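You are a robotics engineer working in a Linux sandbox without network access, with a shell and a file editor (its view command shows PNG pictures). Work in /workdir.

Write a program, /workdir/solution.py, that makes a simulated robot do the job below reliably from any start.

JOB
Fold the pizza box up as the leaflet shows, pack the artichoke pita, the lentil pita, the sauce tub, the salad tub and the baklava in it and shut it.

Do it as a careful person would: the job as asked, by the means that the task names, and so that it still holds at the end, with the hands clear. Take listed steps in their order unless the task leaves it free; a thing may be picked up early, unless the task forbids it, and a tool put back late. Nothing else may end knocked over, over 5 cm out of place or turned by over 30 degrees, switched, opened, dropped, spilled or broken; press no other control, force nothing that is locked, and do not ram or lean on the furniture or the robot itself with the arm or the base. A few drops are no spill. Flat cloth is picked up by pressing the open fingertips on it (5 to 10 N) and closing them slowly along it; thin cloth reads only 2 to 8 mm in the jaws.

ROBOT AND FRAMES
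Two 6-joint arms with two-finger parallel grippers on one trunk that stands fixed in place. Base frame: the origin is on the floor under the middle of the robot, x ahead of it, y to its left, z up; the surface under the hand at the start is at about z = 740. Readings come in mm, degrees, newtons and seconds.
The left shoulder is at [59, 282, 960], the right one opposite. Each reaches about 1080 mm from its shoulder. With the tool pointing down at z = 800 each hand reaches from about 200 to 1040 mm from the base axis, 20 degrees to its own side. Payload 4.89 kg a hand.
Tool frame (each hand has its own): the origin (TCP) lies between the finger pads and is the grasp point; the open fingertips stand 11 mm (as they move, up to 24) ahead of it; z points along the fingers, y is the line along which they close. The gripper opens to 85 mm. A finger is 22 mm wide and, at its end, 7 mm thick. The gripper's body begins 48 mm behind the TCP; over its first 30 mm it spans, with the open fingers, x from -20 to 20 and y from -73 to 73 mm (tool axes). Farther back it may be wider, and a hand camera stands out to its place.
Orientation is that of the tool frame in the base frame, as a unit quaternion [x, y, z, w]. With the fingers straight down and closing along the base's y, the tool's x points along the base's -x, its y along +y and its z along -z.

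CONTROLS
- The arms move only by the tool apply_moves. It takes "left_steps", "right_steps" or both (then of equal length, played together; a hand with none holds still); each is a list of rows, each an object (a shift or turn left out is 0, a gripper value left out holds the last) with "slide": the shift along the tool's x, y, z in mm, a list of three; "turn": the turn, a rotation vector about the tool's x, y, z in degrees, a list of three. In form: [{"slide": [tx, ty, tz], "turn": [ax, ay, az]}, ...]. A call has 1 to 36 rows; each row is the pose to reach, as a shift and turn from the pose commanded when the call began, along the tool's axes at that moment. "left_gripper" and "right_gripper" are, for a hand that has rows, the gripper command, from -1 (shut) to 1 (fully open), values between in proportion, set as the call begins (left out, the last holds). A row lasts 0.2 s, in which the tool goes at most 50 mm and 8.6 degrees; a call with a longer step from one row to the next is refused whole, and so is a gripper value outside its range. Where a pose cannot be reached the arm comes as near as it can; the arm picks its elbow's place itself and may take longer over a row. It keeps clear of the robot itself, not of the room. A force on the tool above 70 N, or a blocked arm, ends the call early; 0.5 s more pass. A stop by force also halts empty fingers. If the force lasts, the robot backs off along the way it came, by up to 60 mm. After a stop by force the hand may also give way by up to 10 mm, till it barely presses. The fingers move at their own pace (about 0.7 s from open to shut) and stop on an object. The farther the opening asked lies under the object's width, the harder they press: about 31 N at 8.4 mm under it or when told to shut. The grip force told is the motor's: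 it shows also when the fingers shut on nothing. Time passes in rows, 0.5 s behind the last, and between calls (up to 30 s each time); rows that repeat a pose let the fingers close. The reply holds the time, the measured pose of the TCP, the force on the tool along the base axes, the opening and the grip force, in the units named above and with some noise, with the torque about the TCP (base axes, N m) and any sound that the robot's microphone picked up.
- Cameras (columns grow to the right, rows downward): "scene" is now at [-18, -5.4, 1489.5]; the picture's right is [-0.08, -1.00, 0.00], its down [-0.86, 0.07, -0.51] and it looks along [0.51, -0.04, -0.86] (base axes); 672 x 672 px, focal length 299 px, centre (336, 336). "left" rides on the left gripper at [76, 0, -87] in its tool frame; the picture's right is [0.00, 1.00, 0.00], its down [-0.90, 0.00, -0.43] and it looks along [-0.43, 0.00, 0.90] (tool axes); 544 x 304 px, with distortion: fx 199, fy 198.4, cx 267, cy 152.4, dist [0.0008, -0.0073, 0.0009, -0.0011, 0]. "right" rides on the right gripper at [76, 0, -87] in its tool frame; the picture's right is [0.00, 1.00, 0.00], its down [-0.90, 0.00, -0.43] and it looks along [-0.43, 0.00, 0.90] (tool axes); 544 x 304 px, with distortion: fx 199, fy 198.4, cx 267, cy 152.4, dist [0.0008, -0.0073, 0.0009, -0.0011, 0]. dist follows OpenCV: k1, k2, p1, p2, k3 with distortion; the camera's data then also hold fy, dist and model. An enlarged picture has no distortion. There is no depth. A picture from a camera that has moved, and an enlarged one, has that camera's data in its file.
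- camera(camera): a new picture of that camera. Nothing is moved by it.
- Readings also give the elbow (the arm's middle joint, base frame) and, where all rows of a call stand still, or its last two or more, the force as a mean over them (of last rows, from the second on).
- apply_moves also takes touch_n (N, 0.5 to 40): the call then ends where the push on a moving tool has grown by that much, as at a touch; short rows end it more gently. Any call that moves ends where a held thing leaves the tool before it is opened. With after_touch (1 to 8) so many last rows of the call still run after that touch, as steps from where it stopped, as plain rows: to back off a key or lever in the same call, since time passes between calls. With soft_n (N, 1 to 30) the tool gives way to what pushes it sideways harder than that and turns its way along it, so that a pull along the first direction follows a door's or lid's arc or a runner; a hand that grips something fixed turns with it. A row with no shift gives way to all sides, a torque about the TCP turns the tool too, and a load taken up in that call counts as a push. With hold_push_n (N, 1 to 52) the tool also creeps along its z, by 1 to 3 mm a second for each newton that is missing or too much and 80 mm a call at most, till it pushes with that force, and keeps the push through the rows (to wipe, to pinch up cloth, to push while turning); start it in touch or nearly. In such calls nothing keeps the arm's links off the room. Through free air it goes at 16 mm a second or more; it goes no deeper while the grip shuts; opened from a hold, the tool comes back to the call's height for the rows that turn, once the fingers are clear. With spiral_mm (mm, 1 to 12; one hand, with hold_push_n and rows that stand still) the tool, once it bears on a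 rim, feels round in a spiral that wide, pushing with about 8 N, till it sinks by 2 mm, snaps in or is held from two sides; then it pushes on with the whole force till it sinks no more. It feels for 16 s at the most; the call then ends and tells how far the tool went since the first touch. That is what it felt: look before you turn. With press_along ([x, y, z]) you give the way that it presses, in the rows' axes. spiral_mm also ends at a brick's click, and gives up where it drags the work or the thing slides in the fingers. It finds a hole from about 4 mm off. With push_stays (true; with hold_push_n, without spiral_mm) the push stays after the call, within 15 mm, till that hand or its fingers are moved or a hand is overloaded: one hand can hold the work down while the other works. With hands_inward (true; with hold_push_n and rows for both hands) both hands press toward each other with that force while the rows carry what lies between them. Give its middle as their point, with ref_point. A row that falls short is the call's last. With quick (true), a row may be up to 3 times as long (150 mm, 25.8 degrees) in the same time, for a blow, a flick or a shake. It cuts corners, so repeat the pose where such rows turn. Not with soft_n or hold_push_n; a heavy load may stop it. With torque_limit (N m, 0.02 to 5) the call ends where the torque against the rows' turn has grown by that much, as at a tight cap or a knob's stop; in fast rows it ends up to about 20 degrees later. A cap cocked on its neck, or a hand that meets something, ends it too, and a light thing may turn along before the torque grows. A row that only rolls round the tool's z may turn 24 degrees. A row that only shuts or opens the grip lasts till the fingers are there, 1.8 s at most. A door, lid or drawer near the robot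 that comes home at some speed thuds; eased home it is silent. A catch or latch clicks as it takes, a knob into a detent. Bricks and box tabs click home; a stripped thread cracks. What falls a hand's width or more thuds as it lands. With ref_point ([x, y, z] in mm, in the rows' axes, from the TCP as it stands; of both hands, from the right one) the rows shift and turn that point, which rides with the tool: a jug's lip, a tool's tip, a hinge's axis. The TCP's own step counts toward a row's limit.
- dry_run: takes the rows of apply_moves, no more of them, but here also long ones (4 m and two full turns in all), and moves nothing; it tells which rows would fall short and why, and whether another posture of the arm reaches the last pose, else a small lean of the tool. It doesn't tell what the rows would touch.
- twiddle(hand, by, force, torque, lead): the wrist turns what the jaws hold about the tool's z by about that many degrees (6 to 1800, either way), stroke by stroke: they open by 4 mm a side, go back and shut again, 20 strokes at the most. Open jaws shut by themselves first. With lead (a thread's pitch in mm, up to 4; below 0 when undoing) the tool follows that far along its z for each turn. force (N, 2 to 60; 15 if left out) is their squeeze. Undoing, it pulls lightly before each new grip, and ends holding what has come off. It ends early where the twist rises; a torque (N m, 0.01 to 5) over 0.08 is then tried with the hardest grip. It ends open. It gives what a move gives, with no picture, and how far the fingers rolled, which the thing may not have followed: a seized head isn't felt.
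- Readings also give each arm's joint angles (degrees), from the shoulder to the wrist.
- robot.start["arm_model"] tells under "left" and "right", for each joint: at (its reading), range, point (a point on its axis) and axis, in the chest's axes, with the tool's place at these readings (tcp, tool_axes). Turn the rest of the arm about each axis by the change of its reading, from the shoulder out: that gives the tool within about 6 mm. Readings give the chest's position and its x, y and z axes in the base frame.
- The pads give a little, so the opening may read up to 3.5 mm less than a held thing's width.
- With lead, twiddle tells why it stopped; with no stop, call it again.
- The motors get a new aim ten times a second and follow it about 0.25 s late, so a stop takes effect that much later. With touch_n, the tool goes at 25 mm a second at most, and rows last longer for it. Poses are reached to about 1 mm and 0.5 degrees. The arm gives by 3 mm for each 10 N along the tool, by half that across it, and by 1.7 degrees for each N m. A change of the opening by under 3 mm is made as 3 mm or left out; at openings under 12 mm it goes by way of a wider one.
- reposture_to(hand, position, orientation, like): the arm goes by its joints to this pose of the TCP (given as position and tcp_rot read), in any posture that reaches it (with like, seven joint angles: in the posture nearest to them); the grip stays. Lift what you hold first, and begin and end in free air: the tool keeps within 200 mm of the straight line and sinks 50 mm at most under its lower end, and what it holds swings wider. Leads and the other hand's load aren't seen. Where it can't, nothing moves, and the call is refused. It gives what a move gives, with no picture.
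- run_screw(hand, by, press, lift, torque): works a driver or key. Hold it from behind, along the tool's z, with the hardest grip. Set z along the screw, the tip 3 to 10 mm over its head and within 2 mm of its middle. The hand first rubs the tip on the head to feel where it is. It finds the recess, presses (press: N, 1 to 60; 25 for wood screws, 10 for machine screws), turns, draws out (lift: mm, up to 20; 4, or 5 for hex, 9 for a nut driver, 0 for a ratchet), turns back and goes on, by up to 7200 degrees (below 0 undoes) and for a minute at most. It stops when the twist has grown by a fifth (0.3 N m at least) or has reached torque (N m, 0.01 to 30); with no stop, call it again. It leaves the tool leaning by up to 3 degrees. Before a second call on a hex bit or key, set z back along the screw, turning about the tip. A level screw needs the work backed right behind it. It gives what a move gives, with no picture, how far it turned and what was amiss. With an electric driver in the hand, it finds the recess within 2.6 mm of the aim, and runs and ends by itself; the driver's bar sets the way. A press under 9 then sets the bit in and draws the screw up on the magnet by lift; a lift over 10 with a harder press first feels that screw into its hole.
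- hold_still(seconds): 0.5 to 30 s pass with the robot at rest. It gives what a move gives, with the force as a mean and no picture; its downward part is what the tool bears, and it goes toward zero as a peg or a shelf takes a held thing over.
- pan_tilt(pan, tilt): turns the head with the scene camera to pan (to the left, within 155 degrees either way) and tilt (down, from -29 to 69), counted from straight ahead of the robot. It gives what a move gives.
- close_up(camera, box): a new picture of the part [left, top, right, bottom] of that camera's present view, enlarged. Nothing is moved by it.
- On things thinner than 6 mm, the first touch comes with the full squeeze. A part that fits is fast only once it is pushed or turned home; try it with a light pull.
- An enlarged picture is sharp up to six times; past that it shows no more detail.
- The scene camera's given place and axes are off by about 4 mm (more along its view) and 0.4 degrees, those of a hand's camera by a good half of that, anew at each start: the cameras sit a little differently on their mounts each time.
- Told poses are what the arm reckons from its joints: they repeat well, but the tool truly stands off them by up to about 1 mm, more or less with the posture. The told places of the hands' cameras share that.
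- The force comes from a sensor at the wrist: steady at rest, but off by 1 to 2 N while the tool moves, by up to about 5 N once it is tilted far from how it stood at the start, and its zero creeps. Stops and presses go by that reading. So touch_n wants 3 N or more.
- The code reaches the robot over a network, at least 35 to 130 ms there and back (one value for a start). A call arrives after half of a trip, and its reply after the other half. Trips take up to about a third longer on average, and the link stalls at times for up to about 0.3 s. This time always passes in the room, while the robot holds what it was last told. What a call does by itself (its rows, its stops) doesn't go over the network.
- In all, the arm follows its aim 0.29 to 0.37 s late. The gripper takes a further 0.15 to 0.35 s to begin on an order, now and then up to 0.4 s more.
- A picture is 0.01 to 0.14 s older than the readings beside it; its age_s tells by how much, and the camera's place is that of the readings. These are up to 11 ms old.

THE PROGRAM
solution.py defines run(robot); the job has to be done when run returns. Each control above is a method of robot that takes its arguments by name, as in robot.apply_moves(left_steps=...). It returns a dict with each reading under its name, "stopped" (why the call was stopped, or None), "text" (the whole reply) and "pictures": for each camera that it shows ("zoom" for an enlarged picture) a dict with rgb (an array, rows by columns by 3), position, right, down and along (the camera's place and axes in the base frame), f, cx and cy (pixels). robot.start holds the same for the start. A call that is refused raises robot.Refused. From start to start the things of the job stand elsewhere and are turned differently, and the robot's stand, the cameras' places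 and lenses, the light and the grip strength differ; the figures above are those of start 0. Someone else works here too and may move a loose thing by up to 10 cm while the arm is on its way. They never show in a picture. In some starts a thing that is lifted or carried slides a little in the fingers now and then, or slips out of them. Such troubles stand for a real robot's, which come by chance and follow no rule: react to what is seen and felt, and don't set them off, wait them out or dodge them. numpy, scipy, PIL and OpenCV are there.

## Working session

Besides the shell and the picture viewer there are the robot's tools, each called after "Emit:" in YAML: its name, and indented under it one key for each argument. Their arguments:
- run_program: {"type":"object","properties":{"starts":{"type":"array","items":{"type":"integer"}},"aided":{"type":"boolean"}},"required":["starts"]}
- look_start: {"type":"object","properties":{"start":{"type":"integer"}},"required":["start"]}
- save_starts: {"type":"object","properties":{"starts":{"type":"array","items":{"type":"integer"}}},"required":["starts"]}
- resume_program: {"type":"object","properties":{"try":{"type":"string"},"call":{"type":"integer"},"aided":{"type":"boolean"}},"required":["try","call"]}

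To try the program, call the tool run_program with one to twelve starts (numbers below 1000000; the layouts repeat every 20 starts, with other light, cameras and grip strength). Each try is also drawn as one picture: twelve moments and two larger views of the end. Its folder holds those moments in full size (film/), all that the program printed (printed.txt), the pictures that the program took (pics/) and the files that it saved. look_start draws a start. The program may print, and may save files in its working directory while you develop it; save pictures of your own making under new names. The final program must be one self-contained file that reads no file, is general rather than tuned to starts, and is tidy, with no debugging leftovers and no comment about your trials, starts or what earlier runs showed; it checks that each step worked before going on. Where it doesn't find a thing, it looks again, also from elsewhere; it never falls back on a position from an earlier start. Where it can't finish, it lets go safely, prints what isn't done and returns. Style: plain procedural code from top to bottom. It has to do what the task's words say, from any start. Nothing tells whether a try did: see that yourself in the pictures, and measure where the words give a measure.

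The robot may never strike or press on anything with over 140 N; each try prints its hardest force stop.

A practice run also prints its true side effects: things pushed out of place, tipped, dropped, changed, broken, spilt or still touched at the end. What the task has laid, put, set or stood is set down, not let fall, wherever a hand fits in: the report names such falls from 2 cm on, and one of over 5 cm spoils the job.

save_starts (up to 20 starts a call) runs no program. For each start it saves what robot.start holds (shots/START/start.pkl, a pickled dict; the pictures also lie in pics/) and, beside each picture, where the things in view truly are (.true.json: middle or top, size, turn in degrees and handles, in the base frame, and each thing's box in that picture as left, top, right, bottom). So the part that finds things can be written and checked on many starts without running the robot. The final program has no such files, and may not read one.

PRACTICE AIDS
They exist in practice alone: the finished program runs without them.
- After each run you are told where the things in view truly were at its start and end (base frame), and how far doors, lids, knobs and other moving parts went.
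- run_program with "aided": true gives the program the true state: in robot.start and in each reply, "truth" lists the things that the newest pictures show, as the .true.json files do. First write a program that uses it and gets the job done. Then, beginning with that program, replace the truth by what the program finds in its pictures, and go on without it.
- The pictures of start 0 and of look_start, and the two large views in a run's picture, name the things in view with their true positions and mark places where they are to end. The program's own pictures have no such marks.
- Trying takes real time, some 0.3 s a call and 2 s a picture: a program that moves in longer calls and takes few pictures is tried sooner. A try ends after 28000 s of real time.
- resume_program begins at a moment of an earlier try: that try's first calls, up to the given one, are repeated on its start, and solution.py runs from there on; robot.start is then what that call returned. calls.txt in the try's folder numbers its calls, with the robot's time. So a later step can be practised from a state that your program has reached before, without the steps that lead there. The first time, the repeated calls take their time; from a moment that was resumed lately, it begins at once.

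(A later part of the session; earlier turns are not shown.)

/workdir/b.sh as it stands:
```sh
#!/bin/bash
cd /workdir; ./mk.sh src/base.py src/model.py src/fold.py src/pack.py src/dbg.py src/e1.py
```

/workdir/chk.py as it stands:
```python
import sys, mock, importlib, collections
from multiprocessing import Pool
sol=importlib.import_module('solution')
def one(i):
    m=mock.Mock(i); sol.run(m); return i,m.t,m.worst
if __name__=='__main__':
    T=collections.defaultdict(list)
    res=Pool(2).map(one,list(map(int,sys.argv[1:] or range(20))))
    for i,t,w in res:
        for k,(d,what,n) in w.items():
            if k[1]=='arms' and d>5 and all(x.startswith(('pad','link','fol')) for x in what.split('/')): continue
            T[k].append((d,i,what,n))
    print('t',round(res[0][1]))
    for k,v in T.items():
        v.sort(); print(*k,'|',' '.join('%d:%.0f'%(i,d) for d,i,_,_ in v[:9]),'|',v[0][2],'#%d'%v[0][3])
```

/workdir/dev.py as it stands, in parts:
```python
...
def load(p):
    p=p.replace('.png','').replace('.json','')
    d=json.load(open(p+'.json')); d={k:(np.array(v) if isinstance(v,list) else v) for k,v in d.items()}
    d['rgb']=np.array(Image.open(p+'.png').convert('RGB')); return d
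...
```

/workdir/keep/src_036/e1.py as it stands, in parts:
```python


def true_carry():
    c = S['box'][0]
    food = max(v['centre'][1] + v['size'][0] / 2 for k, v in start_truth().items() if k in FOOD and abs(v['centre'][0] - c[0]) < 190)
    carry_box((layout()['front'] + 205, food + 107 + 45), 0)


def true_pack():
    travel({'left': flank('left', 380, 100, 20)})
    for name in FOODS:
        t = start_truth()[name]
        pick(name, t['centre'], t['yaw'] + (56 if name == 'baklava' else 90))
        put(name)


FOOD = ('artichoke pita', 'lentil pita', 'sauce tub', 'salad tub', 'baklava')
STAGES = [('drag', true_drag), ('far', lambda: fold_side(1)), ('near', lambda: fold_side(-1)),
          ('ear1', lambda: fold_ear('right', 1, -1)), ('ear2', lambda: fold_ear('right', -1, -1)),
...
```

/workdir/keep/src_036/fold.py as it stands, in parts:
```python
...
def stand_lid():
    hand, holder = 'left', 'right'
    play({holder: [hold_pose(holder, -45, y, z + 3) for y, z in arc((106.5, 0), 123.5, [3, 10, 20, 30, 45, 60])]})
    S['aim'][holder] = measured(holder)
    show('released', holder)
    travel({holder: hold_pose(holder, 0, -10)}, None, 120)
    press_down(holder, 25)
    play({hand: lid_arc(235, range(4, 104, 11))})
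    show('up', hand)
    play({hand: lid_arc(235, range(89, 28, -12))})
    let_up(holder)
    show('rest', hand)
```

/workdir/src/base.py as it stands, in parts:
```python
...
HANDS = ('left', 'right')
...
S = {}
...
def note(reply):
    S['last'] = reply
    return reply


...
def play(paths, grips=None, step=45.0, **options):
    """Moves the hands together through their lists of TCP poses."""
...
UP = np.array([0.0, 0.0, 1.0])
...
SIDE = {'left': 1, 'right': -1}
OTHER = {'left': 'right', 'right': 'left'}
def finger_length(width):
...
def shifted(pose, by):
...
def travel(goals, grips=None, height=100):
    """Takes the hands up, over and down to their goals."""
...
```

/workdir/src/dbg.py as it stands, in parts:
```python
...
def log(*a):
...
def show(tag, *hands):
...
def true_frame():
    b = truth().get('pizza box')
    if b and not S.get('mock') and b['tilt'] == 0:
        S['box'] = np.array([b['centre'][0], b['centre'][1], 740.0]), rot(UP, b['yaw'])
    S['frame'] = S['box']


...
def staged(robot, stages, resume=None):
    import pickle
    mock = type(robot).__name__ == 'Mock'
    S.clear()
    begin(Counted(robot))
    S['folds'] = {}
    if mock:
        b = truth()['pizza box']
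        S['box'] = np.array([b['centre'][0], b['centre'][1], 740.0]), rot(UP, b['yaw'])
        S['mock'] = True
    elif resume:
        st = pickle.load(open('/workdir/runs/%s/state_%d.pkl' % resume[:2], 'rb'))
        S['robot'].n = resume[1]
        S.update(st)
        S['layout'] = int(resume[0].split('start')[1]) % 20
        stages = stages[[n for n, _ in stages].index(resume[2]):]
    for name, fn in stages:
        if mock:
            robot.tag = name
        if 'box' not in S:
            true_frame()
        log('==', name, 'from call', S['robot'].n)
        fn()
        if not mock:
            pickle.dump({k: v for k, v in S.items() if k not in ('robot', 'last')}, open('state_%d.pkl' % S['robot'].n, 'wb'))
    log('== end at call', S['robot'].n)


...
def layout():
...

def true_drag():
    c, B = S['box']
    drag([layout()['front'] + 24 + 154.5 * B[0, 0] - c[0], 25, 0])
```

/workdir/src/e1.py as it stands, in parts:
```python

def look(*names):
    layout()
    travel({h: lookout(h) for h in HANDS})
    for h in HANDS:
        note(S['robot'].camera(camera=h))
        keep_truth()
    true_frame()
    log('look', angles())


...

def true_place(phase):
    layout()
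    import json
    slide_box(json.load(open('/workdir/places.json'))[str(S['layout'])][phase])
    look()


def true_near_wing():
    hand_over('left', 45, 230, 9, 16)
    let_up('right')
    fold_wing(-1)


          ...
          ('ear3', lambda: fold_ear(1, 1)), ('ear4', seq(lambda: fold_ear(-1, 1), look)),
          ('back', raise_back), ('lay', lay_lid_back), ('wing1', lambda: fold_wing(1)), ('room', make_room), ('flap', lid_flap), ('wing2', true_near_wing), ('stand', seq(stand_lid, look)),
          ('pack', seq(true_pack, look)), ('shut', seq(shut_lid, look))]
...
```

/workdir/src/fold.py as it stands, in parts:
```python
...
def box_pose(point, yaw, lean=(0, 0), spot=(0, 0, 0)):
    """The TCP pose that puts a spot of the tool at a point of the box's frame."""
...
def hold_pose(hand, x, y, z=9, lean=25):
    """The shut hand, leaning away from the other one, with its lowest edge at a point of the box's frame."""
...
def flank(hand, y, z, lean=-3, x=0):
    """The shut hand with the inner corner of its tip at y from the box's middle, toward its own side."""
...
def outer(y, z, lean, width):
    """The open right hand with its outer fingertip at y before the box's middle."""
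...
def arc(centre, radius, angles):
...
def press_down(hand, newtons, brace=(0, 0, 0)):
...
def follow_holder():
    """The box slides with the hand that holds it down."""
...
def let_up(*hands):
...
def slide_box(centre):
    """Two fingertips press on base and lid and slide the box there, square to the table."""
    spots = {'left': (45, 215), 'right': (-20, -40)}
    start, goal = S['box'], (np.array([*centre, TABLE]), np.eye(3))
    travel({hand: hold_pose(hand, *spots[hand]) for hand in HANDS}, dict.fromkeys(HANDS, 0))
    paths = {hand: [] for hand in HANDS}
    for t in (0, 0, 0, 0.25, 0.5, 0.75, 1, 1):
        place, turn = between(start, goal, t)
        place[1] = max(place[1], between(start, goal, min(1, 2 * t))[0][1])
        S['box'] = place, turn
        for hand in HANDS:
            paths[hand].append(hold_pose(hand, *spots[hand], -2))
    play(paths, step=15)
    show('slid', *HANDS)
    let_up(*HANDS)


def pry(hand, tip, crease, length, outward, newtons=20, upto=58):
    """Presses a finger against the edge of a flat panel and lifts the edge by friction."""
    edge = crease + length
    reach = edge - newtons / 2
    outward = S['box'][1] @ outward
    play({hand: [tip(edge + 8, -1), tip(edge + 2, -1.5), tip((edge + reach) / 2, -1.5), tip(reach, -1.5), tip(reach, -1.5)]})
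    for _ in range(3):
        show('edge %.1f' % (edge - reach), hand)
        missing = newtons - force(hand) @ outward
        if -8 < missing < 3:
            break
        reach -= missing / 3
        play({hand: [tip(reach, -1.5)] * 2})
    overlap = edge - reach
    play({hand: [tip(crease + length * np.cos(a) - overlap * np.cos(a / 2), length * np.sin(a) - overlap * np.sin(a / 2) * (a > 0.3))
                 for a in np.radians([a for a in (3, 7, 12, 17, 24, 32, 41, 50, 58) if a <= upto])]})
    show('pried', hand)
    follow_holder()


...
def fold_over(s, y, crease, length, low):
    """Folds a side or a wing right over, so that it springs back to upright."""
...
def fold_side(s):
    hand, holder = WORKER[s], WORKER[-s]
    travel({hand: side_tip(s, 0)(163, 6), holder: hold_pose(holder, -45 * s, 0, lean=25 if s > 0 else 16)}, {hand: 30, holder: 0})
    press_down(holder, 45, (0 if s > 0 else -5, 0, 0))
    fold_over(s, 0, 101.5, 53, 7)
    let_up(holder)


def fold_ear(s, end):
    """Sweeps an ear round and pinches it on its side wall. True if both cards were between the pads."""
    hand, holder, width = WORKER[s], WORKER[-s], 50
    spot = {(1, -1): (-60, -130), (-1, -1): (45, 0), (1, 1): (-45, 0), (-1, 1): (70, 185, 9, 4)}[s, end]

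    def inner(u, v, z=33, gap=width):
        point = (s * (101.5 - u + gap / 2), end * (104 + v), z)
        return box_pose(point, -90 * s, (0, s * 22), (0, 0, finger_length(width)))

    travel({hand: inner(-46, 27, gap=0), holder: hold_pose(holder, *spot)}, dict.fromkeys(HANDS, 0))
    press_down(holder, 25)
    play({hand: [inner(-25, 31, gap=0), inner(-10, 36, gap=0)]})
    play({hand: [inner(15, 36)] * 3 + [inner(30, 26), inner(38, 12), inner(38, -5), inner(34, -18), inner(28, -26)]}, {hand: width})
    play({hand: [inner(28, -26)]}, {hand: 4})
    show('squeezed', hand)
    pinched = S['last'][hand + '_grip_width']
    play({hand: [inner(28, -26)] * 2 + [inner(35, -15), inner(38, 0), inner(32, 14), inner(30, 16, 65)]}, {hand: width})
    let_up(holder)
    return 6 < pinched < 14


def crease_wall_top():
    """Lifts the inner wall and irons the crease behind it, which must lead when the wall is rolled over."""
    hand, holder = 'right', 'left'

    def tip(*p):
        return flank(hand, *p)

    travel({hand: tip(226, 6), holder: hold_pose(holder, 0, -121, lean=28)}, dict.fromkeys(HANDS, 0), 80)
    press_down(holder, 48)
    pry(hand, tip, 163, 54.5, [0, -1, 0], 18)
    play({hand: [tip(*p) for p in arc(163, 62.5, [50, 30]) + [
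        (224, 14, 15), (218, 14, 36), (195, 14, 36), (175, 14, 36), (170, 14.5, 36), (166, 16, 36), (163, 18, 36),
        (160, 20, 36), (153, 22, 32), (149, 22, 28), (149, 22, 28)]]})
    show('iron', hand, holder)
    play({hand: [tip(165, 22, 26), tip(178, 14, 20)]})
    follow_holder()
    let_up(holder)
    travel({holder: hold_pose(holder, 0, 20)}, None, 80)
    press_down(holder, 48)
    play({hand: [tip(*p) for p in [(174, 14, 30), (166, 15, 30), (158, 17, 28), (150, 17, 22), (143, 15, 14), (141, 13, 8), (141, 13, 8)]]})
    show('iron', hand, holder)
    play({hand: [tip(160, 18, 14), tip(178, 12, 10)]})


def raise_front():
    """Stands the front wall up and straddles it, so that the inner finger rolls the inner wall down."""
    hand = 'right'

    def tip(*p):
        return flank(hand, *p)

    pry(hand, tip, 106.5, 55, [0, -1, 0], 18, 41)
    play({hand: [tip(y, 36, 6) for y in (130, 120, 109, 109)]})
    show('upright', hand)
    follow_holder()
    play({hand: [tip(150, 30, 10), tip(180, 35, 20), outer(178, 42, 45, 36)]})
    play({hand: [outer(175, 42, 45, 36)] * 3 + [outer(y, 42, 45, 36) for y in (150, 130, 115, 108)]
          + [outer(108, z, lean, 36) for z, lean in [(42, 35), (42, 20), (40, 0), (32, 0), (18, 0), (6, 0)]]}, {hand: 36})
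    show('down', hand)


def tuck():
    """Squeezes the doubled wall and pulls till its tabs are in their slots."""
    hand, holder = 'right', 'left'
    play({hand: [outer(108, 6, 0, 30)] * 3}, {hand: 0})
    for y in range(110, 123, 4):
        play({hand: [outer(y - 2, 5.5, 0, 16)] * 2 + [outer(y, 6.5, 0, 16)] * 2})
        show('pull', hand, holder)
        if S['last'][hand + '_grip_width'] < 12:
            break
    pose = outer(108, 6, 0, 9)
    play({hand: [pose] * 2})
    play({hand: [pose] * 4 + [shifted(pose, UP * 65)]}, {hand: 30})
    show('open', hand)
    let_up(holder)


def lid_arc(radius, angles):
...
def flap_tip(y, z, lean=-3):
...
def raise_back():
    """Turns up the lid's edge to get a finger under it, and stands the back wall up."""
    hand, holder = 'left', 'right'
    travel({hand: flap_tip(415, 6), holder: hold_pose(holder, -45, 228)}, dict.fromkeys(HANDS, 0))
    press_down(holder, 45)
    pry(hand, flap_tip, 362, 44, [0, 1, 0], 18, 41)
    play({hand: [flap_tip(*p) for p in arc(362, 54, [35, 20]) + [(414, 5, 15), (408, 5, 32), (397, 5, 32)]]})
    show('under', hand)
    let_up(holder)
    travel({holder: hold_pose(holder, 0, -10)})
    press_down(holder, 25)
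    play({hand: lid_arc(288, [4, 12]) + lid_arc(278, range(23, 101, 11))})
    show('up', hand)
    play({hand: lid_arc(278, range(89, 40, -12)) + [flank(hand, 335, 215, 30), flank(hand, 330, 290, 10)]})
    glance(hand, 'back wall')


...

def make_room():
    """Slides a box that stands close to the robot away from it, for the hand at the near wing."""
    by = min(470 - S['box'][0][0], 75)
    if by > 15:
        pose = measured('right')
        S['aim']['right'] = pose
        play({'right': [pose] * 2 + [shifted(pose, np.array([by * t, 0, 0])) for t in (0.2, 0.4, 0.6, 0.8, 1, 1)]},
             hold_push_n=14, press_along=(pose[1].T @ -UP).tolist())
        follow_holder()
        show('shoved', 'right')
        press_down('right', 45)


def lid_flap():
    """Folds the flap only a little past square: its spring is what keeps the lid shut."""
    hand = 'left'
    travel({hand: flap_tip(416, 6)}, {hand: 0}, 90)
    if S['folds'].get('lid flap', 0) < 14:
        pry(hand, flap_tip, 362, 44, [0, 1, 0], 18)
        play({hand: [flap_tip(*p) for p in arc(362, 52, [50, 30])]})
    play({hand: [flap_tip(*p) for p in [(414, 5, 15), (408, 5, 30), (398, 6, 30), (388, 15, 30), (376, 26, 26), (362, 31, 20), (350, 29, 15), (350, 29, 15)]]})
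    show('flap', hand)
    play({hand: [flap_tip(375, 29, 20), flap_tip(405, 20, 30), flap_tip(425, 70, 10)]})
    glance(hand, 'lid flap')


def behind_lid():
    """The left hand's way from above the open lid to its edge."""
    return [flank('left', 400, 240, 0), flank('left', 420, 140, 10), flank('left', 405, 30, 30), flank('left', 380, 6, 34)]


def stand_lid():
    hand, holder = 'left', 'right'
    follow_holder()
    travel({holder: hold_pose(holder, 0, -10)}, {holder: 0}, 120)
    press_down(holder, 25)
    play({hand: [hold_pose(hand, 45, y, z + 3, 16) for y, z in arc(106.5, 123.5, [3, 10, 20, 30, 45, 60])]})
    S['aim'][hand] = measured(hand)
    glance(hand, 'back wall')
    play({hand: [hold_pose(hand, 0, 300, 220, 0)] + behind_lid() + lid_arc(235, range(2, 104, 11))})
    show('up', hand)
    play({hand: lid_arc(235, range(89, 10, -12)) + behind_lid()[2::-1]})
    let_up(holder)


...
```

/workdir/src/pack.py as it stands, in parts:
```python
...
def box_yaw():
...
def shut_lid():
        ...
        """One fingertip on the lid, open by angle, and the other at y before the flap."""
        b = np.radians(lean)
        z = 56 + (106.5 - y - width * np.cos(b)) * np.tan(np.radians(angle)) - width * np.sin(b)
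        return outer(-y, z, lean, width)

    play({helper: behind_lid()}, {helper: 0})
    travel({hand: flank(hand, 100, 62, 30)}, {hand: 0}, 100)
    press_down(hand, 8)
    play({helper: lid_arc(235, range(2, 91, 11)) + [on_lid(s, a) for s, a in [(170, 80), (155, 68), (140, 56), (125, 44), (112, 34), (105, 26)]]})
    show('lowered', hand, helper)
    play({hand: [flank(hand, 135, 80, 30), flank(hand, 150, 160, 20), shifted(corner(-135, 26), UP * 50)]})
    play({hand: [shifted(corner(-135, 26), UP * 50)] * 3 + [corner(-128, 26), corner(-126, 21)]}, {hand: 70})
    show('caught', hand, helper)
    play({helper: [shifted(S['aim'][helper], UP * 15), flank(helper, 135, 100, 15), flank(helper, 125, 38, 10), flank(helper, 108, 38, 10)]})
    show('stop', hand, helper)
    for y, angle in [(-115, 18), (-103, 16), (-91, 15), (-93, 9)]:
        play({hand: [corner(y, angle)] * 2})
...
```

```bash
cd /workdir
python3 - <<'E'
import re
p='src/base.py'; s=open(p).read()
s=s.replace("""    S['last'] = reply
    return reply""","""    S['last'] = {**S.get('last', {}), **reply}
    return reply""")
open(p,'w').write(s)

p='src/fold.py'; s=open(p).read()
s=s.replace("spots = {'left': (45, 215), 'right': (-20, -40)}","spots = {'left': (50, 320), 'right': (-15, -50)}")
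s=s.replace("hold_pose(hand, *spots[hand], -2))","hold_pose(hand, *spots[hand], -4))")
s=s.replace('''def pry(hand''','''def shove(to):
    """The hand that holds the box down slides it away from the robot, for room at its near edge."""
    hand, by = S['holder'][0], to - S['box'][0][0]
    if by > 4:
        pose = S['aim'][hand]
        play({hand: [shifted(pose, [by + 2, 0, 0])] * 2 + [shifted(pose, [by, 0, 0])]}, step=12,
             hold_push_n=40, press_along=(pose[1].T @ -UP).tolist(), push_stays=True)
        follow_holder()
        show('shoved', hand)


def pry(hand''',1)
s=s.replace('''    fold_over(s, 0, 101.5, 53, 7)
    let_up(holder)
''','''    fold_over(s, 0, 101.5, 53, 7)
    if s > 0:
        shove(min(max(400, S['front'] + 182), S['foot'] - 175))
    let_up(holder)
''')
a=s.index('def fold_ear'); b=s.index('    travel({hand: inner(-46')
s=s[:a]+'''def fold_ear(s, end):
    """Sweeps an ear round and pinches it on its side wall. True if both cards were between the pads."""
    hand, width = 'left' if s == end == 1 else 'right', 50
    holder, own = OTHER[hand], SIDE[hand]
    spot = {(1, -1): (20, 40), (-1, -1): (45, 20), (1, 1): (-40, -20), (-1, 1): (70, 230, 9, 5)}[s, end]

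    def inner(u, v, z=33, gap=width):
        point = (s * (101.5 - u + gap / 2), end * (v + (104 if end == own else 113)), z)
        return box_pose(point, -90 * own, (0, own * 22), (0, 0, finger_length(width)))

'''+s[b:]
s=s.replace('''    press_down(holder, 25)
    play({hand: [inner(-25''','''    press_down(holder, 45)
    play({hand: [inner(-25''')
a=s.index('def crease_wall_top'); b=s.index('def tuck')
s=s[:a]+'''def crease_wall_top():
    """Lifts the inner wall and irons the crease behind it, which must lead when the wall is rolled over."""
    hand, holder = 'right', 'left'

    def tip(*p):
        return flank(hand, *p)

    def round_crease(*steps):
        return [tip(160 + r * np.cos(np.radians(a)), 1.5 + r * np.sin(np.radians(a)), lean) for r, a, lean in steps]

    travel({hand: tip(226, 6), holder: hold_pose(holder, 0, -126, lean=28)}, dict.fromkeys(HANDS, 0), 80)
    press_down(holder, 50)
    pry(hand, tip, 163, 54.5, [0, -1, 0], 17)
    play({hand: [tip(*p) for p in arc(163, 62.5, [50, 30]) + [(224, 14, 15), (218, 14, 36), (195, 14, 36), (176, 14, 36)]]})
    show('under', hand)
    for st in [(20.5, 50, 36), (21.5, 63, 36)], [(22.5, 76, 36), (23.5, 90, 36)], [(24.5, 103, 32), (25.5, 114, 28), (25.5, 114, 28)]:
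        play({hand: round_crease(*st)})
        show('iron', hand, holder)
    play({hand: [tip(165, 22, 26), tip(180, 14, 20)]})
    follow_holder()
    let_up(holder)
    travel({holder: hold_pose(holder, 0, 30)}, None, 80)
    press_down(holder, 48)
    play({hand: [tip(174, 14, 30)] + round_crease((16, 66, 30), (17, 97, 28), (19, 123, 22), (21.5, 141, 14), (22.5, 152, 8), (22.5, 160, 2), (22.5, 160, 2))})
    show('iron', hand, holder)
    play({hand: [tip(145, 16, 10), tip(160, 20, 14), tip(182, 18, 10), tip(190, 70, 10)]})


def raise_front():
    """Lifts the front wall by the standing inner wall, then straddles it, so that the inner finger rolls the inner wall down."""
    hand = 'right'

    def pinch(angle, z=30):
        (y, height), = arc(106.5, 53.5, [angle])
        return box_pose((0, -y - 3, height + z), 0, (0, angle / 5 - 3), (0, 0, finger_length(0)))

    travel({hand: pinch(0)}, {hand: 50})
    play({hand: [pinch(0)] * 2}, {hand: 0})
    show('pinched', hand)
    play({hand: [pinch(a) for a in (8, 18, 30, 42, 54, 66, 78, 78)]})
    show('upright', hand)
    follow_holder()
    play({hand: [pinch(60), pinch(45)]})
    play({hand: [pinch(42)] * 3 + [pinch(42, 70)]}, {hand: 60})
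    show('rest', hand)
    play({hand: [outer(200, 70, 20, 36), outer(178, 42, 45, 36)]})
    play({hand: [outer(175, 42, 45, 36)] * 3 + [outer(y, 42, 45, 36) for y in (150, 130, 115, 108)]}, {hand: 36})
    show('again', hand)
    play({hand: [outer(108, z, lean, 36) for z, lean in [(42, 35), (42, 20), (40, 0), (32, 0), (18, 0), (6, 0)]]})
    show('down', hand)


'''+s[b:]
s=s.replace('''    pry(hand, flap_tip, 362, 44, [0, 1, 0], 18, 41)
    play({hand: [flap_tip(*p) for p in arc(362, 54, [35, 20]) + [(414, 5, 15), (408, 5, 32), (397, 5, 32)]]})''','''    pry(hand, flap_tip, 362, 44, [0, 1, 0], 18)
    play({hand: [flap_tip(*p) for p in arc(362, 54, [50, 30]) + [(415, 13.5, 15), (410, 13.5, 32), (396, 13.5, 32)]]})''')
a=s.index('def make_room'); b=s.index('def lid_flap')
s=s[:a]+s[b:]
a=s.index("    travel({hand: flap_tip(416, 6)}"); b=s.index("    show('flap'")
s=s[:a]+'''    travel({hand: flap_tip(418, 13, 15)}, {hand: 0}, 90)
    play({hand: [flap_tip(*p) for p in [(410, 13, 30), (398, 13, 30), (388, 15, 30), (376, 26, 26), (362, 31, 20), (350, 29, 15), (350, 29, 15)]]})
'''+s[b:]
s=s.replace("flank('left', 380, 6, 34)]","flank('left', 380, 16, 34)]")
s=s.replace("lid_arc(235, range(2, 104, 11))","lid_arc(235, range(4, 104, 11))")
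s=s.replace("def pry(hand, tip, crease, length, outward, newtons=20, upto=58):","def pry(hand, tip, crease, length, outward, newtons=20):")
s=s.replace("np.radians([a for a in (3, 7, 12, 17, 24, 32, 41, 50, 58) if a <= upto])","np.radians([3, 7, 12, 17, 24, 32, 41, 50, 58])")
s=s.replace("if -8 < missing < 3:","if -6 < missing < 3:")
open(p,'w').write(s)

p='src/pack.py'; s=open(p).read()
s=s.replace("lid_arc(235, range(2, 91, 11))","lid_arc(235, range(4, 93, 11))")
open(p,'w').write(s)

p='src/dbg.py'; s=open(p).read()
s=s.replace(" and b['tilt'] == 0:"," and b['tilt'] <= 3:")
s=s.replace('''        fn()
        if not mock:''','''        try:
            fn()
        except Exception as e:
            if mock:
                raise
            import traceback
            log('EXC', traceback.format_exc()[-600:])
            return
        if not mock:''')
open(p,'w').write(s)

p='src/e1.py'; s=open(p).read()
a=s.index('def true_drag'); b=s.index('def look')
s=s[:a]+s[b:]
s=s.replace('''def true_place(phase):
    layout()
    import json
    slide_box(json.load(open('/workdir/places.json'))[str(S['layout'])][phase])
    look()
''','''def true_place(phase):
    import json
    S['front'] = layout()['front']
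    places = json.load(open('/workdir/places.json'))[str(S['layout'])]
    S['foot'] = 2 * places[0][0] - S['front'] + 34
    goal = places[phase] if phase else [S['foot'] - 210, places[0][1]]
    for _ in range(3):
        slide_box(goal)
        look()
        if np.abs(S['box'][0][:2] - goal).max() < 8 and abs(box_yaw()) < 3:
            break
''')
s=s.replace("('room', make_room)","('room', lambda: shove(min(470, S['foot'] - 125)))")
open(p,'w').write(s)
E
./b.sh; time python3 chk.py 2>&1 | tail -40
```

```text
Traceback (most recent call last):
  File "/workdir/chk.py", line 3, in <module>
    sol=importlib.import_module('solution')
  File "/workdir/solution.py", line 754, in <module>
    ('back', raise_back), ('lay', lay_lid_back), ('wing1', lambda: fold_wing(1)), ('room', make_room), ('flap', lid_flap), ('wing2', true_near_wing), ('stand', seq(stand_lid, look)),
                                                                                           ^^^^^^^^^
NameError: name 'make_room' is not definedTraceback (most recent call last):
  File "<stdin>", line 134, in <module>
ValueError: substring not found

real	0m0.425s
user	0m0.480s
sys	0m0.045s
```

```bash
cd /workdir; python3 - <<'E'
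p='src/e1.py'; s=open(p).read()
s=s.replace('''def true_place(phase):
    layout()
    import json
    slide_box(json.load(open('/workdir/places.json'))[str(S['layout'])][phase])
    look()
''','''def true_place(phase):
    import json
    S['front'] = layout()['front']
    places = json.load(open('/workdir/places.json'))[str(S['layout'])]
    S['foot'] = 2 * places[0][0] - S['front'] + 34
    goal = places[phase] if phase else [S['foot'] - 210, places[0][1]]
    for _ in range(3):
        slide_box(goal)
        look()
        if np.abs(S['box'][0][:2] - goal).max() < 8 and abs(box_yaw()) < 3:
            break
''')
s=s.replace("('room', make_room)","('room', lambda: shove(min(470, S['foot'] - 125)))")
open(p,'w').write(s)
E
./b.sh; time python3 chk.py 2>&1 | tail -40
```

```text
t 507
far left leaflet | 14:3 2:20 8:20 6:20 19:21 7:21 9:22 11:22 16:22 | link1 #8
wing1 left leaflet | 14:6 2:15 8:17 7:20 19:22 6:22 10:24 13:24 11:24 | link1 #114
ear1 right leaflet | 12:11 4:20 14:21 | link-1 #29
back arms | 7:22 | sh/body #101
pack right leaflet | 13:24 | link-1 #160
ear3 left leaflet | 14:18 | link1 #79
real	0m30.080s
user	0m54.709s
sys	0m0.125s
```

Emit:
run_program:
  starts: [72,29,23,57]
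  aided: true

```text
start 72: the program ran to its end; ended at 479 s after 239 calls; force stops 2, the hardest at 72 N; side effects: none; picture: runs/038_start72/film.png
truly, at the start (base frame, mm): pizza box middle [391.0, 146.0, 741.0], turned -4.0 degrees; artichoke pita middle [347.0, -141.0, 753.0], turned 177.0 degrees; pizza box inside top [391.0, 148.0, 743.0], turned -4.0 degrees; lentil pita middle [505.0, -127.0, 753.0], turned 37.0 degrees; sauce tub middle [319.0, -222.0, 754.0], turned 22.0 degrees; salad tub middle [473.0, -237.0, 754.0], turned -52.0 degrees; baklava middle [435.0, -334.0, 752.0], turned 81.0 degrees; box leaflet middle [680.0, 158.0, 873.0], turned -91.0 degrees; pizza box right side middle [518.0, 137.0, 741.0], turned to 0.0 degrees (shut 90.0, open 0.0); slotted comb middle [514.0, -515.0, 764.0], turned -90.0 degrees; pizza box right front ear middle [509.0, 5.0, 741.0], turned to -0.0 degrees (shut 90.0, open 0.0); comb holder middle [490.0, -515.0, 749.0], turned -90.0 degrees; slotted comb middle [466.0, -515.0, 764.0], turned -90.0 degrees; pizza box right back ear middle [528.0, 269.0, 741.0], turned to 0.0 degrees (shut 90.0, open 0.0); pizza box front wall middle [381.0, 13.0, 741.0], turned to -0.0 degrees (shut 90.0, open 0.0); pizza box back wall middle [400.0, 279.0, 741.0], turned to -0.0 degrees (shut 90.0, open 0.0)
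truly, at the end (base frame, mm): pizza box middle [357.0, 301.0, 741.0], turned -21.0 degrees; artichoke pita middle [344.0, 70.0, 753.0], turned 178.0 degrees; pizza box inside top [358.0, 302.0, 743.0], turned -21.0 degrees; lentil pita middle [342.0, -9.0, 753.0], turned -2.0 degrees; sauce tub middle [425.0, 84.0, 754.0], turned 87.0 degrees; salad tub middle [421.0, -31.0, 754.0], turned -92.0 degrees; baklava middle [431.0, 27.0, 752.0], turned -2.0 degrees; pizza box left lid wing middle [290.0, 453.0, 885.0], turned to 18.5 degrees (shut 90.0, open 0.0); pizza box lid flap middle [393.0, 393.0, 1002.0], turned to 17.5 degrees (shut 90.0, open 0.0); pizza box lid middle [402.0, 417.0, 882.0], turned to 49.4 degrees (shut 90.0, open 0.0); pizza box inner wall middle [303.0, 160.0, 791.0], turned to 19.1 degrees (shut 90.0, open 0.0); pizza box left back ear middle [325.0, 424.0, 770.0], turned to 90.2 degrees (shut 90.0, open 0.0); pizza box wall top middle [301.0, 154.0, 763.0], turned to 65.9 degrees (shut 90.0, open 0.0); pizza box right front ear middle [390.0, 178.0, 771.0], turned to 90.4 degrees (shut 90.0, open 0.0); pizza box front wall middle [310.0, 178.0, 750.0], turned to 19.5 degrees (shut 90.0, open 0.0); pizza box right lid wing middle [484.0, 363.0, 883.0], turned to 93.2 degrees (shut 90.0, open 0.0)
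truly, parts that move: pizza box right side turns from 90 (shut) to 0 (open) degrees: 0 at the start, 0 to 160.3 on the way, 84.1 at the end; pizza box right front ear turns from 90 (shut) to 0 (open) degrees: -0 at the start, -75.4 to 172 on the way, 90.4 at the end; pizza box right back ear turns from 90 (shut) to 0 (open) degrees: 0 at the start, -75.4 to 172 on the way, 91.6 at the end; pizza box front wall turns from 90 (shut) to 0 (open) degrees: -0 at the start, -0 to 91.6 on the way, 19.5 at the end; pizza box back wall turns from 90 (shut) to 0 (open) degrees: -0 at the start, -0.5 to 91.9 on the way, 91.1 at the end; pizza box left front ear turns from 90 (shut) to 0 (open) degrees: -0 at the start, -76.4 to 172 on the way, 90.2 at the end; pizza box lid turns from 90 (shut) to 0 (open) degrees: 0 at the start, -1.1 to 80.6 on the way, 49.4 at the end; pizza box wall top turns from 90 (shut) to 0 (open) degrees: -0 at the start, -0 to 131.5 on the way, 65.9 at the end

start 29: the program ran to its end; ended at 1459 s after 855 calls; force stops 1, the hardest at 74 N; side effects: none; picture: runs/038_start29/film.png
truly, at the start (base frame, mm): pizza box middle [708.0, 218.0, 741.0], turned 24.0 degrees; artichoke pita middle [701.0, -125.0, 753.0], turned -57.0 degrees; pizza box inside top [707.0, 219.0, 743.0], turned 24.0 degrees; lentil pita middle [902.0, -81.0, 753.0], turned -22.0 degrees; sauce tub middle [555.0, -202.0, 754.0], turned -31.0 degrees; salad tub middle [651.0, -234.0, 754.0], turned -158.0 degrees; baklava middle [884.0, -206.0, 752.0], turned -54.0 degrees; pizza box left side middle [591.0, 166.0, 741.0], turned to 0.0 degrees (shut 90.0, open 0.0); medium divider middle [680.0, -365.0, 782.0], turned 0.0 degrees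; tall divider middle [680.0, -405.0, 790.0], turned 0.0 degrees; pizza box left front ear middle [645.0, 45.0, 741.0], turned to 0.0 degrees (shut 90.0, open 0.0); pizza box left back ear middle [537.0, 287.0, 741.0], turned to 0.0 degrees (shut 90.0, open 0.0); short divider middle [680.0, -445.0, 774.0], turned 0.0 degrees; short divider middle [680.0, -485.0, 774.0], turned 0.0 degrees; divider holder middle [680.0, -465.0, 753.0], turned -90.0 degrees; tall divider middle [680.0, -525.0, 790.0], turned 0.0 degrees
truly, at the end (base frame, mm): pizza box middle [702.0, 216.0, 741.0], turned 10.0 degrees; artichoke pita middle [700.0, -141.0, 753.0], turned -57.0 degrees; lentil pita middle [683.0, 37.0, 753.0], turned -1.0 degrees; sauce tub middle [801.0, -40.0, 754.0], turned -73.0 degrees; salad tub middle [760.0, 20.0, 754.0], turned -91.0 degrees; baklava middle [723.0, -99.0, 752.0], turned 177.0 degrees; pizza box inner wall middle [726.0, 85.0, 803.0], turned to 25.8 degrees (shut 90.0, open 0.0); pizza box left front ear middle [649.0, 99.0, 768.0], turned to 85.1 degrees (shut 90.0, open 0.0); pizza box wall top middle [728.0, 70.0, 778.0], turned to 59.5 degrees (shut 90.0, open 0.0); pizza box lid flap middle [720.0, 118.0, 772.0], turned to 82.8 degrees (shut 90.0, open 0.0); pizza box lid middle [701.0, 221.0, 794.0], turned to 90.0 degrees (shut 90.0, open 0.0); pizza box front wall middle [725.0, 90.0, 758.0], turned to 37.8 degrees (shut 90.0, open 0.0); pizza box left lid wing middle [608.0, 200.0, 773.0], turned to 93.6 degrees (shut 90.0, open 0.0); pizza box left side middle [602.0, 198.0, 768.0], turned to 89.2 degrees (shut 90.0, open 0.0); pizza box back wall middle [683.0, 321.0, 768.0], turned to 90.0 degrees (shut 90.0, open 0.0); pizza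 box right front ear middle [792.0, 125.0, 768.0], turned to 85.1 degrees (shut 90.0, open 0.0)
truly, parts that move: pizza box left side turns from 90 (shut) to 0 (open) degrees: 0 at the start, 0 to 160 on the way, 89.2 at the end; pizza box left front ear turns from 90 (shut) to 0 (open) degrees: 0 at the start, -74.3 to 172 on the way, 85.1 at the end; pizza box left back ear turns from 90 (shut) to 0 (open) degrees: 0 at the start, -74.3 to 172 on the way, 99.9 at the end; pizza box lid turns from 90 (shut) to 0 (open) degrees: 0 at the start, -0.1 to 90 on the way, 90 at the end; pizza box front wall turns from 90 (shut) to 0 (open) degrees: -0 at the start, -0 to 91.5 on the way, 37.8 at the end; pizza box back wall turns from 90 (shut) to 0 (open) degrees: -0 at the start, -0.5 to 91 on the way, 90 at the end; pizza box wall top turns from 90 (shut) to 0 (open) degrees: -0 at the start, -0 to 126.6 on the way, 59.5 at the end; pizza box inner wall turns from 90 (shut) to 0 (open) degrees: -0 at the start, -0.1 to 53.6 on the way, 25.8 at the end

start 23: the program ran to its end; ended at 497 s after 235 calls; force stops 2, the hardest at 76 N; side effects: none; picture: runs/038_start23/film.png
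truly, at the start (base frame, mm): pizza box middle [535.0, 320.0, 741.0], turned -17.0 degrees; artichoke pita middle [490.0, 16.0, 753.0], turned 85.0 degrees; pizza box inside top [536.0, 321.0, 743.0], turned -17.0 degrees; lentil pita middle [774.0, -58.0, 753.0], turned -15.0 degrees; sauce tub middle [441.0, -106.0, 754.0], turned -103.0 degrees; salad tub middle [637.0, -86.0, 754.0], turned 162.0 degrees; baklava middle [641.0, 61.0, 752.0], turned -157.0 degrees; medium divider middle [480.0, -265.0, 782.0], turned 0.0 degrees; tall divider middle [480.0, -305.0, 790.0], turned 0.0 degrees; pizza box back wall middle [575.0, 447.0, 741.0], turned to -0.0 degrees (shut 90.0, open 0.0); short divider middle [480.0, -345.0, 774.0], turned 0.0 degrees; pizza box left back ear middle [453.0, 484.0, 741.0], turned to 0.0 degrees (shut 90.0, open 0.0); pizza box right back ear middle [697.0, 408.0, 741.0], turned to 0.0 degrees (shut 90.0, open 0.0); pizza box inner wall middle [477.0, 136.0, 741.0], turned to 0.0 degrees (shut 90.0, open 0.0); pizza box lid middle [613.0, 569.0, 741.0], turned to 0.0 degrees (shut 90.0, open 0.0); pizza box right front ear middle [617.0, 155.0, 741.0], turned to -0.0 degrees (shut 90.0, open 0.0)
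truly, at the end (base frame, mm): pizza box middle [481.0, 488.0, 742.0], turned 3.0 degrees; artichoke pita middle [485.0, 288.0, 753.0], turned -1.0 degrees; pizza box inside top [481.0, 490.0, 743.0], turned 3.0 degrees; lentil pita middle [484.0, 206.0, 753.0], turned -1.0 degrees; sauce tub middle [565.0, 212.0, 754.0], turned 144.0 degrees; salad tub middle [554.0, 107.0, 754.0], turned 99.0 degrees; baklava middle [621.0, 206.0, 759.0], turned -88.0 degrees; pizza box inner wall middle [490.0, 327.0, 791.0], turned to 5.7 degrees (shut 90.0, open 0.0); pizza box left front ear middle [412.0, 378.0, 771.0], turned to 84.3 degrees (shut 90.0, open 0.0); pizza box wall top middle [490.0, 330.0, 762.0], turned to 59.8 degrees (shut 90.0, open 0.0); pizza box front wall middle [489.0, 356.0, 750.0], turned to 18.3 degrees (shut 90.0, open 0.0); pizza box right back ear middle [550.0, 595.0, 770.0], turned to 90.2 degrees (shut 90.0, open 0.0); pizza box left back ear middle [401.0, 586.0, 771.0], turned to 91.7 degrees (shut 90.0, open 0.0); pizza box lid middle [467.0, 749.0, 742.0], turned to -0.4 degrees (shut 90.0, open 0.0); pizza box back wall middle [474.0, 621.0, 742.0], turned to 0.1 degrees (shut 90.0, open 0.0); pizza box left lid wing middle [371.0, 747.0, 763.0], turned to 93.9 degrees (shut 90.0, open 0.0)
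truly, parts that move: pizza box back wall turns from 90 (shut) to 0 (open) degrees: -0 at the start, -0.6 to 0.2 on the way, 0.1 at the end; pizza box left back ear turns from 90 (shut) to 0 (open) degrees: 0 at the start, -75.1 to 172 on the way, 91.7 at the end; pizza box right back ear turns from 90 (shut) to 0 (open) degrees: 0 at the start, -76.9 to 172 on the way, 90.2 at the end; pizza box inner wall turns from 90 (shut) to 0 (open) degrees: 0 at the start, -3.1 to 49.9 on the way, 5.7 at the end; pizza box lid turns from 90 (shut) to 0 (open) degrees: 0 at the start, -1.8 to 0.2 on the way, -0.4 at the end; pizza box right front ear turns from 90 (shut) to 0 (open) degrees: -0 at the start, -76.9 to 172 on the way, 84.5 at the end; pizza box left front ear turns from 90 (shut) to 0 (open) degrees: -0 at the start, -75.2 to 172 on the way, 84.3 at the end; pizza box front wall turns from 90 (shut) to 0 (open) degrees: -0 at the start, -0 to 91.5 on the way, 18.3 at the end

start 57: the program ran to its end; ended at 501 s after 265 calls; force stops 1, the hardest at 76 N; side effects: lunch lentil broken; lunch sauce was dropped, not set down; lunch lentil was dropped, not set down; sauce tub was let fall 18 cm into its place; picture: runs/038_start57/film.png
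truly, at the start (base frame, mm): pizza box middle [473.0, 303.0, 741.0], turned 9.0 degrees; artichoke pita middle [312.0, -40.0, 753.0], turned -105.0 degrees; pizza box inside top [472.0, 305.0, 743.0], turned 9.0 degrees; lentil pita middle [549.0, 27.0, 753.0], turned 178.0 degrees; sauce tub middle [326.0, -154.0, 754.0], turned 28.0 degrees; salad tub middle [429.0, -34.0, 754.0], turned 99.0 degrees; baklava middle [652.0, -83.0, 752.0], turned 173.0 degrees; box leaflet middle [745.0, 224.0, 873.0], turned -91.0 degrees; pizza box right side middle [599.0, 324.0, 741.0], turned to 0.0 degrees (shut 90.0, open 0.0); pizza box right back ear middle [577.0, 455.0, 741.0], turned to 0.0 degrees (shut 90.0, open 0.0); pizza box back wall middle [451.0, 435.0, 741.0], turned to -0.0 degrees (shut 90.0, open 0.0); pizza box right front ear middle [621.0, 193.0, 741.0], turned to -0.0 degrees (shut 90.0, open 0.0); pizza box front wall middle [494.0, 172.0, 741.0], turned to -0.0 degrees (shut 90.0, open 0.0); medium divider middle [380.0, -315.0, 782.0], turned 0.0 degrees; pizza box wall top middle [499.0, 142.0, 741.0], turned to -0.0 degrees (shut 90.0, open 0.0); pizza box right lid wing middle [546.0, 584.0, 741.0], turned to 0.0 degrees (shut 90.0, open 0.0)
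truly, at the end (base frame, mm): pizza box middle [393.0, 310.0, 741.0], turned 7.0 degrees; artichoke pita middle [447.0, 131.0, 753.0], turned -173.0 degrees; pizza box inside top [393.0, 311.0, 743.0], turned 7.0 degrees; lentil pita middle [396.0, 64.0, 753.0], turned 178.0 degrees; sauce tub middle [382.0, 4.0, 764.0], turned 39.0 degrees; salad tub middle [428.0, -40.0, 764.0], turned 64.0 degrees; baklava middle [541.0, 180.0, 752.0], turned -148.0 degrees; pizza box lid flap middle [354.0, 636.0, 893.0], turned to 55.5 degrees (shut 90.0, open 0.0); pizza box lid middle [365.0, 549.0, 818.0], turned to 3.4 degrees (shut 90.0, open 0.0); pizza box right lid wing middle [461.0, 553.0, 838.0], turned to 92.4 degrees (shut 90.0, open 0.0); pizza box left side middle [290.0, 297.0, 768.0], turned to 83.2 degrees (shut 90.0, open 0.0); pizza box left lid wing middle [247.0, 538.0, 820.0], turned to 0.2 degrees (shut 90.0, open 0.0); pizza box left front ear middle [331.0, 198.0, 771.0], turned to 89.6 degrees (shut 90.0, open 0.0); pizza box left back ear middle [306.0, 401.0, 771.0], turned to 93.4 degrees (shut 90.0, open 0.0); pizza box inner wall middle [411.0, 166.0, 794.0], turned to 24.9 degrees (shut 90.0, open 0.0); pizza box front wall middle [409.0, 180.0, 752.0], turned to 23.8 degrees (shut 90.0, open 0.0)
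truly, parts that move: pizza box right side turns from 90 (shut) to 0 (open) degrees: 0 at the start, 0 to 160.5 on the way, 84.9 at the end; pizza box right back ear turns from 90 (shut) to 0 (open) degrees: 0 at the start, -76.2 to 172 on the way, 91 at the end; pizza box back wall turns from 90 (shut) to 0 (open) degrees: -0 at the start, -0.5 to 91 on the way, 40 at the end; pizza box right front ear turns from 90 (shut) to 0 (open) degrees: -0 at the start, -76.2 to 172 on the way, 90.3 at the end; pizza box front wall turns from 90 (shut) to 0 (open) degrees: -0 at the start, -0 to 88.2 on the way, 23.8 at the end; pizza box wall top turns from 90 (shut) to 0 (open) degrees: -0 at the start, -0 to 125.4 on the way, 64.9 at the end; pizza box right lid wing turns from 90 (shut) to 0 (open) degrees: 0 at the start, 0 to 172 on the way, 92.4 at the end; pizza box left front ear turns from 90 (shut) to 0 (open) degrees: -0 at the start, -74.1 to 172 on the way, 89.6 at the end
```

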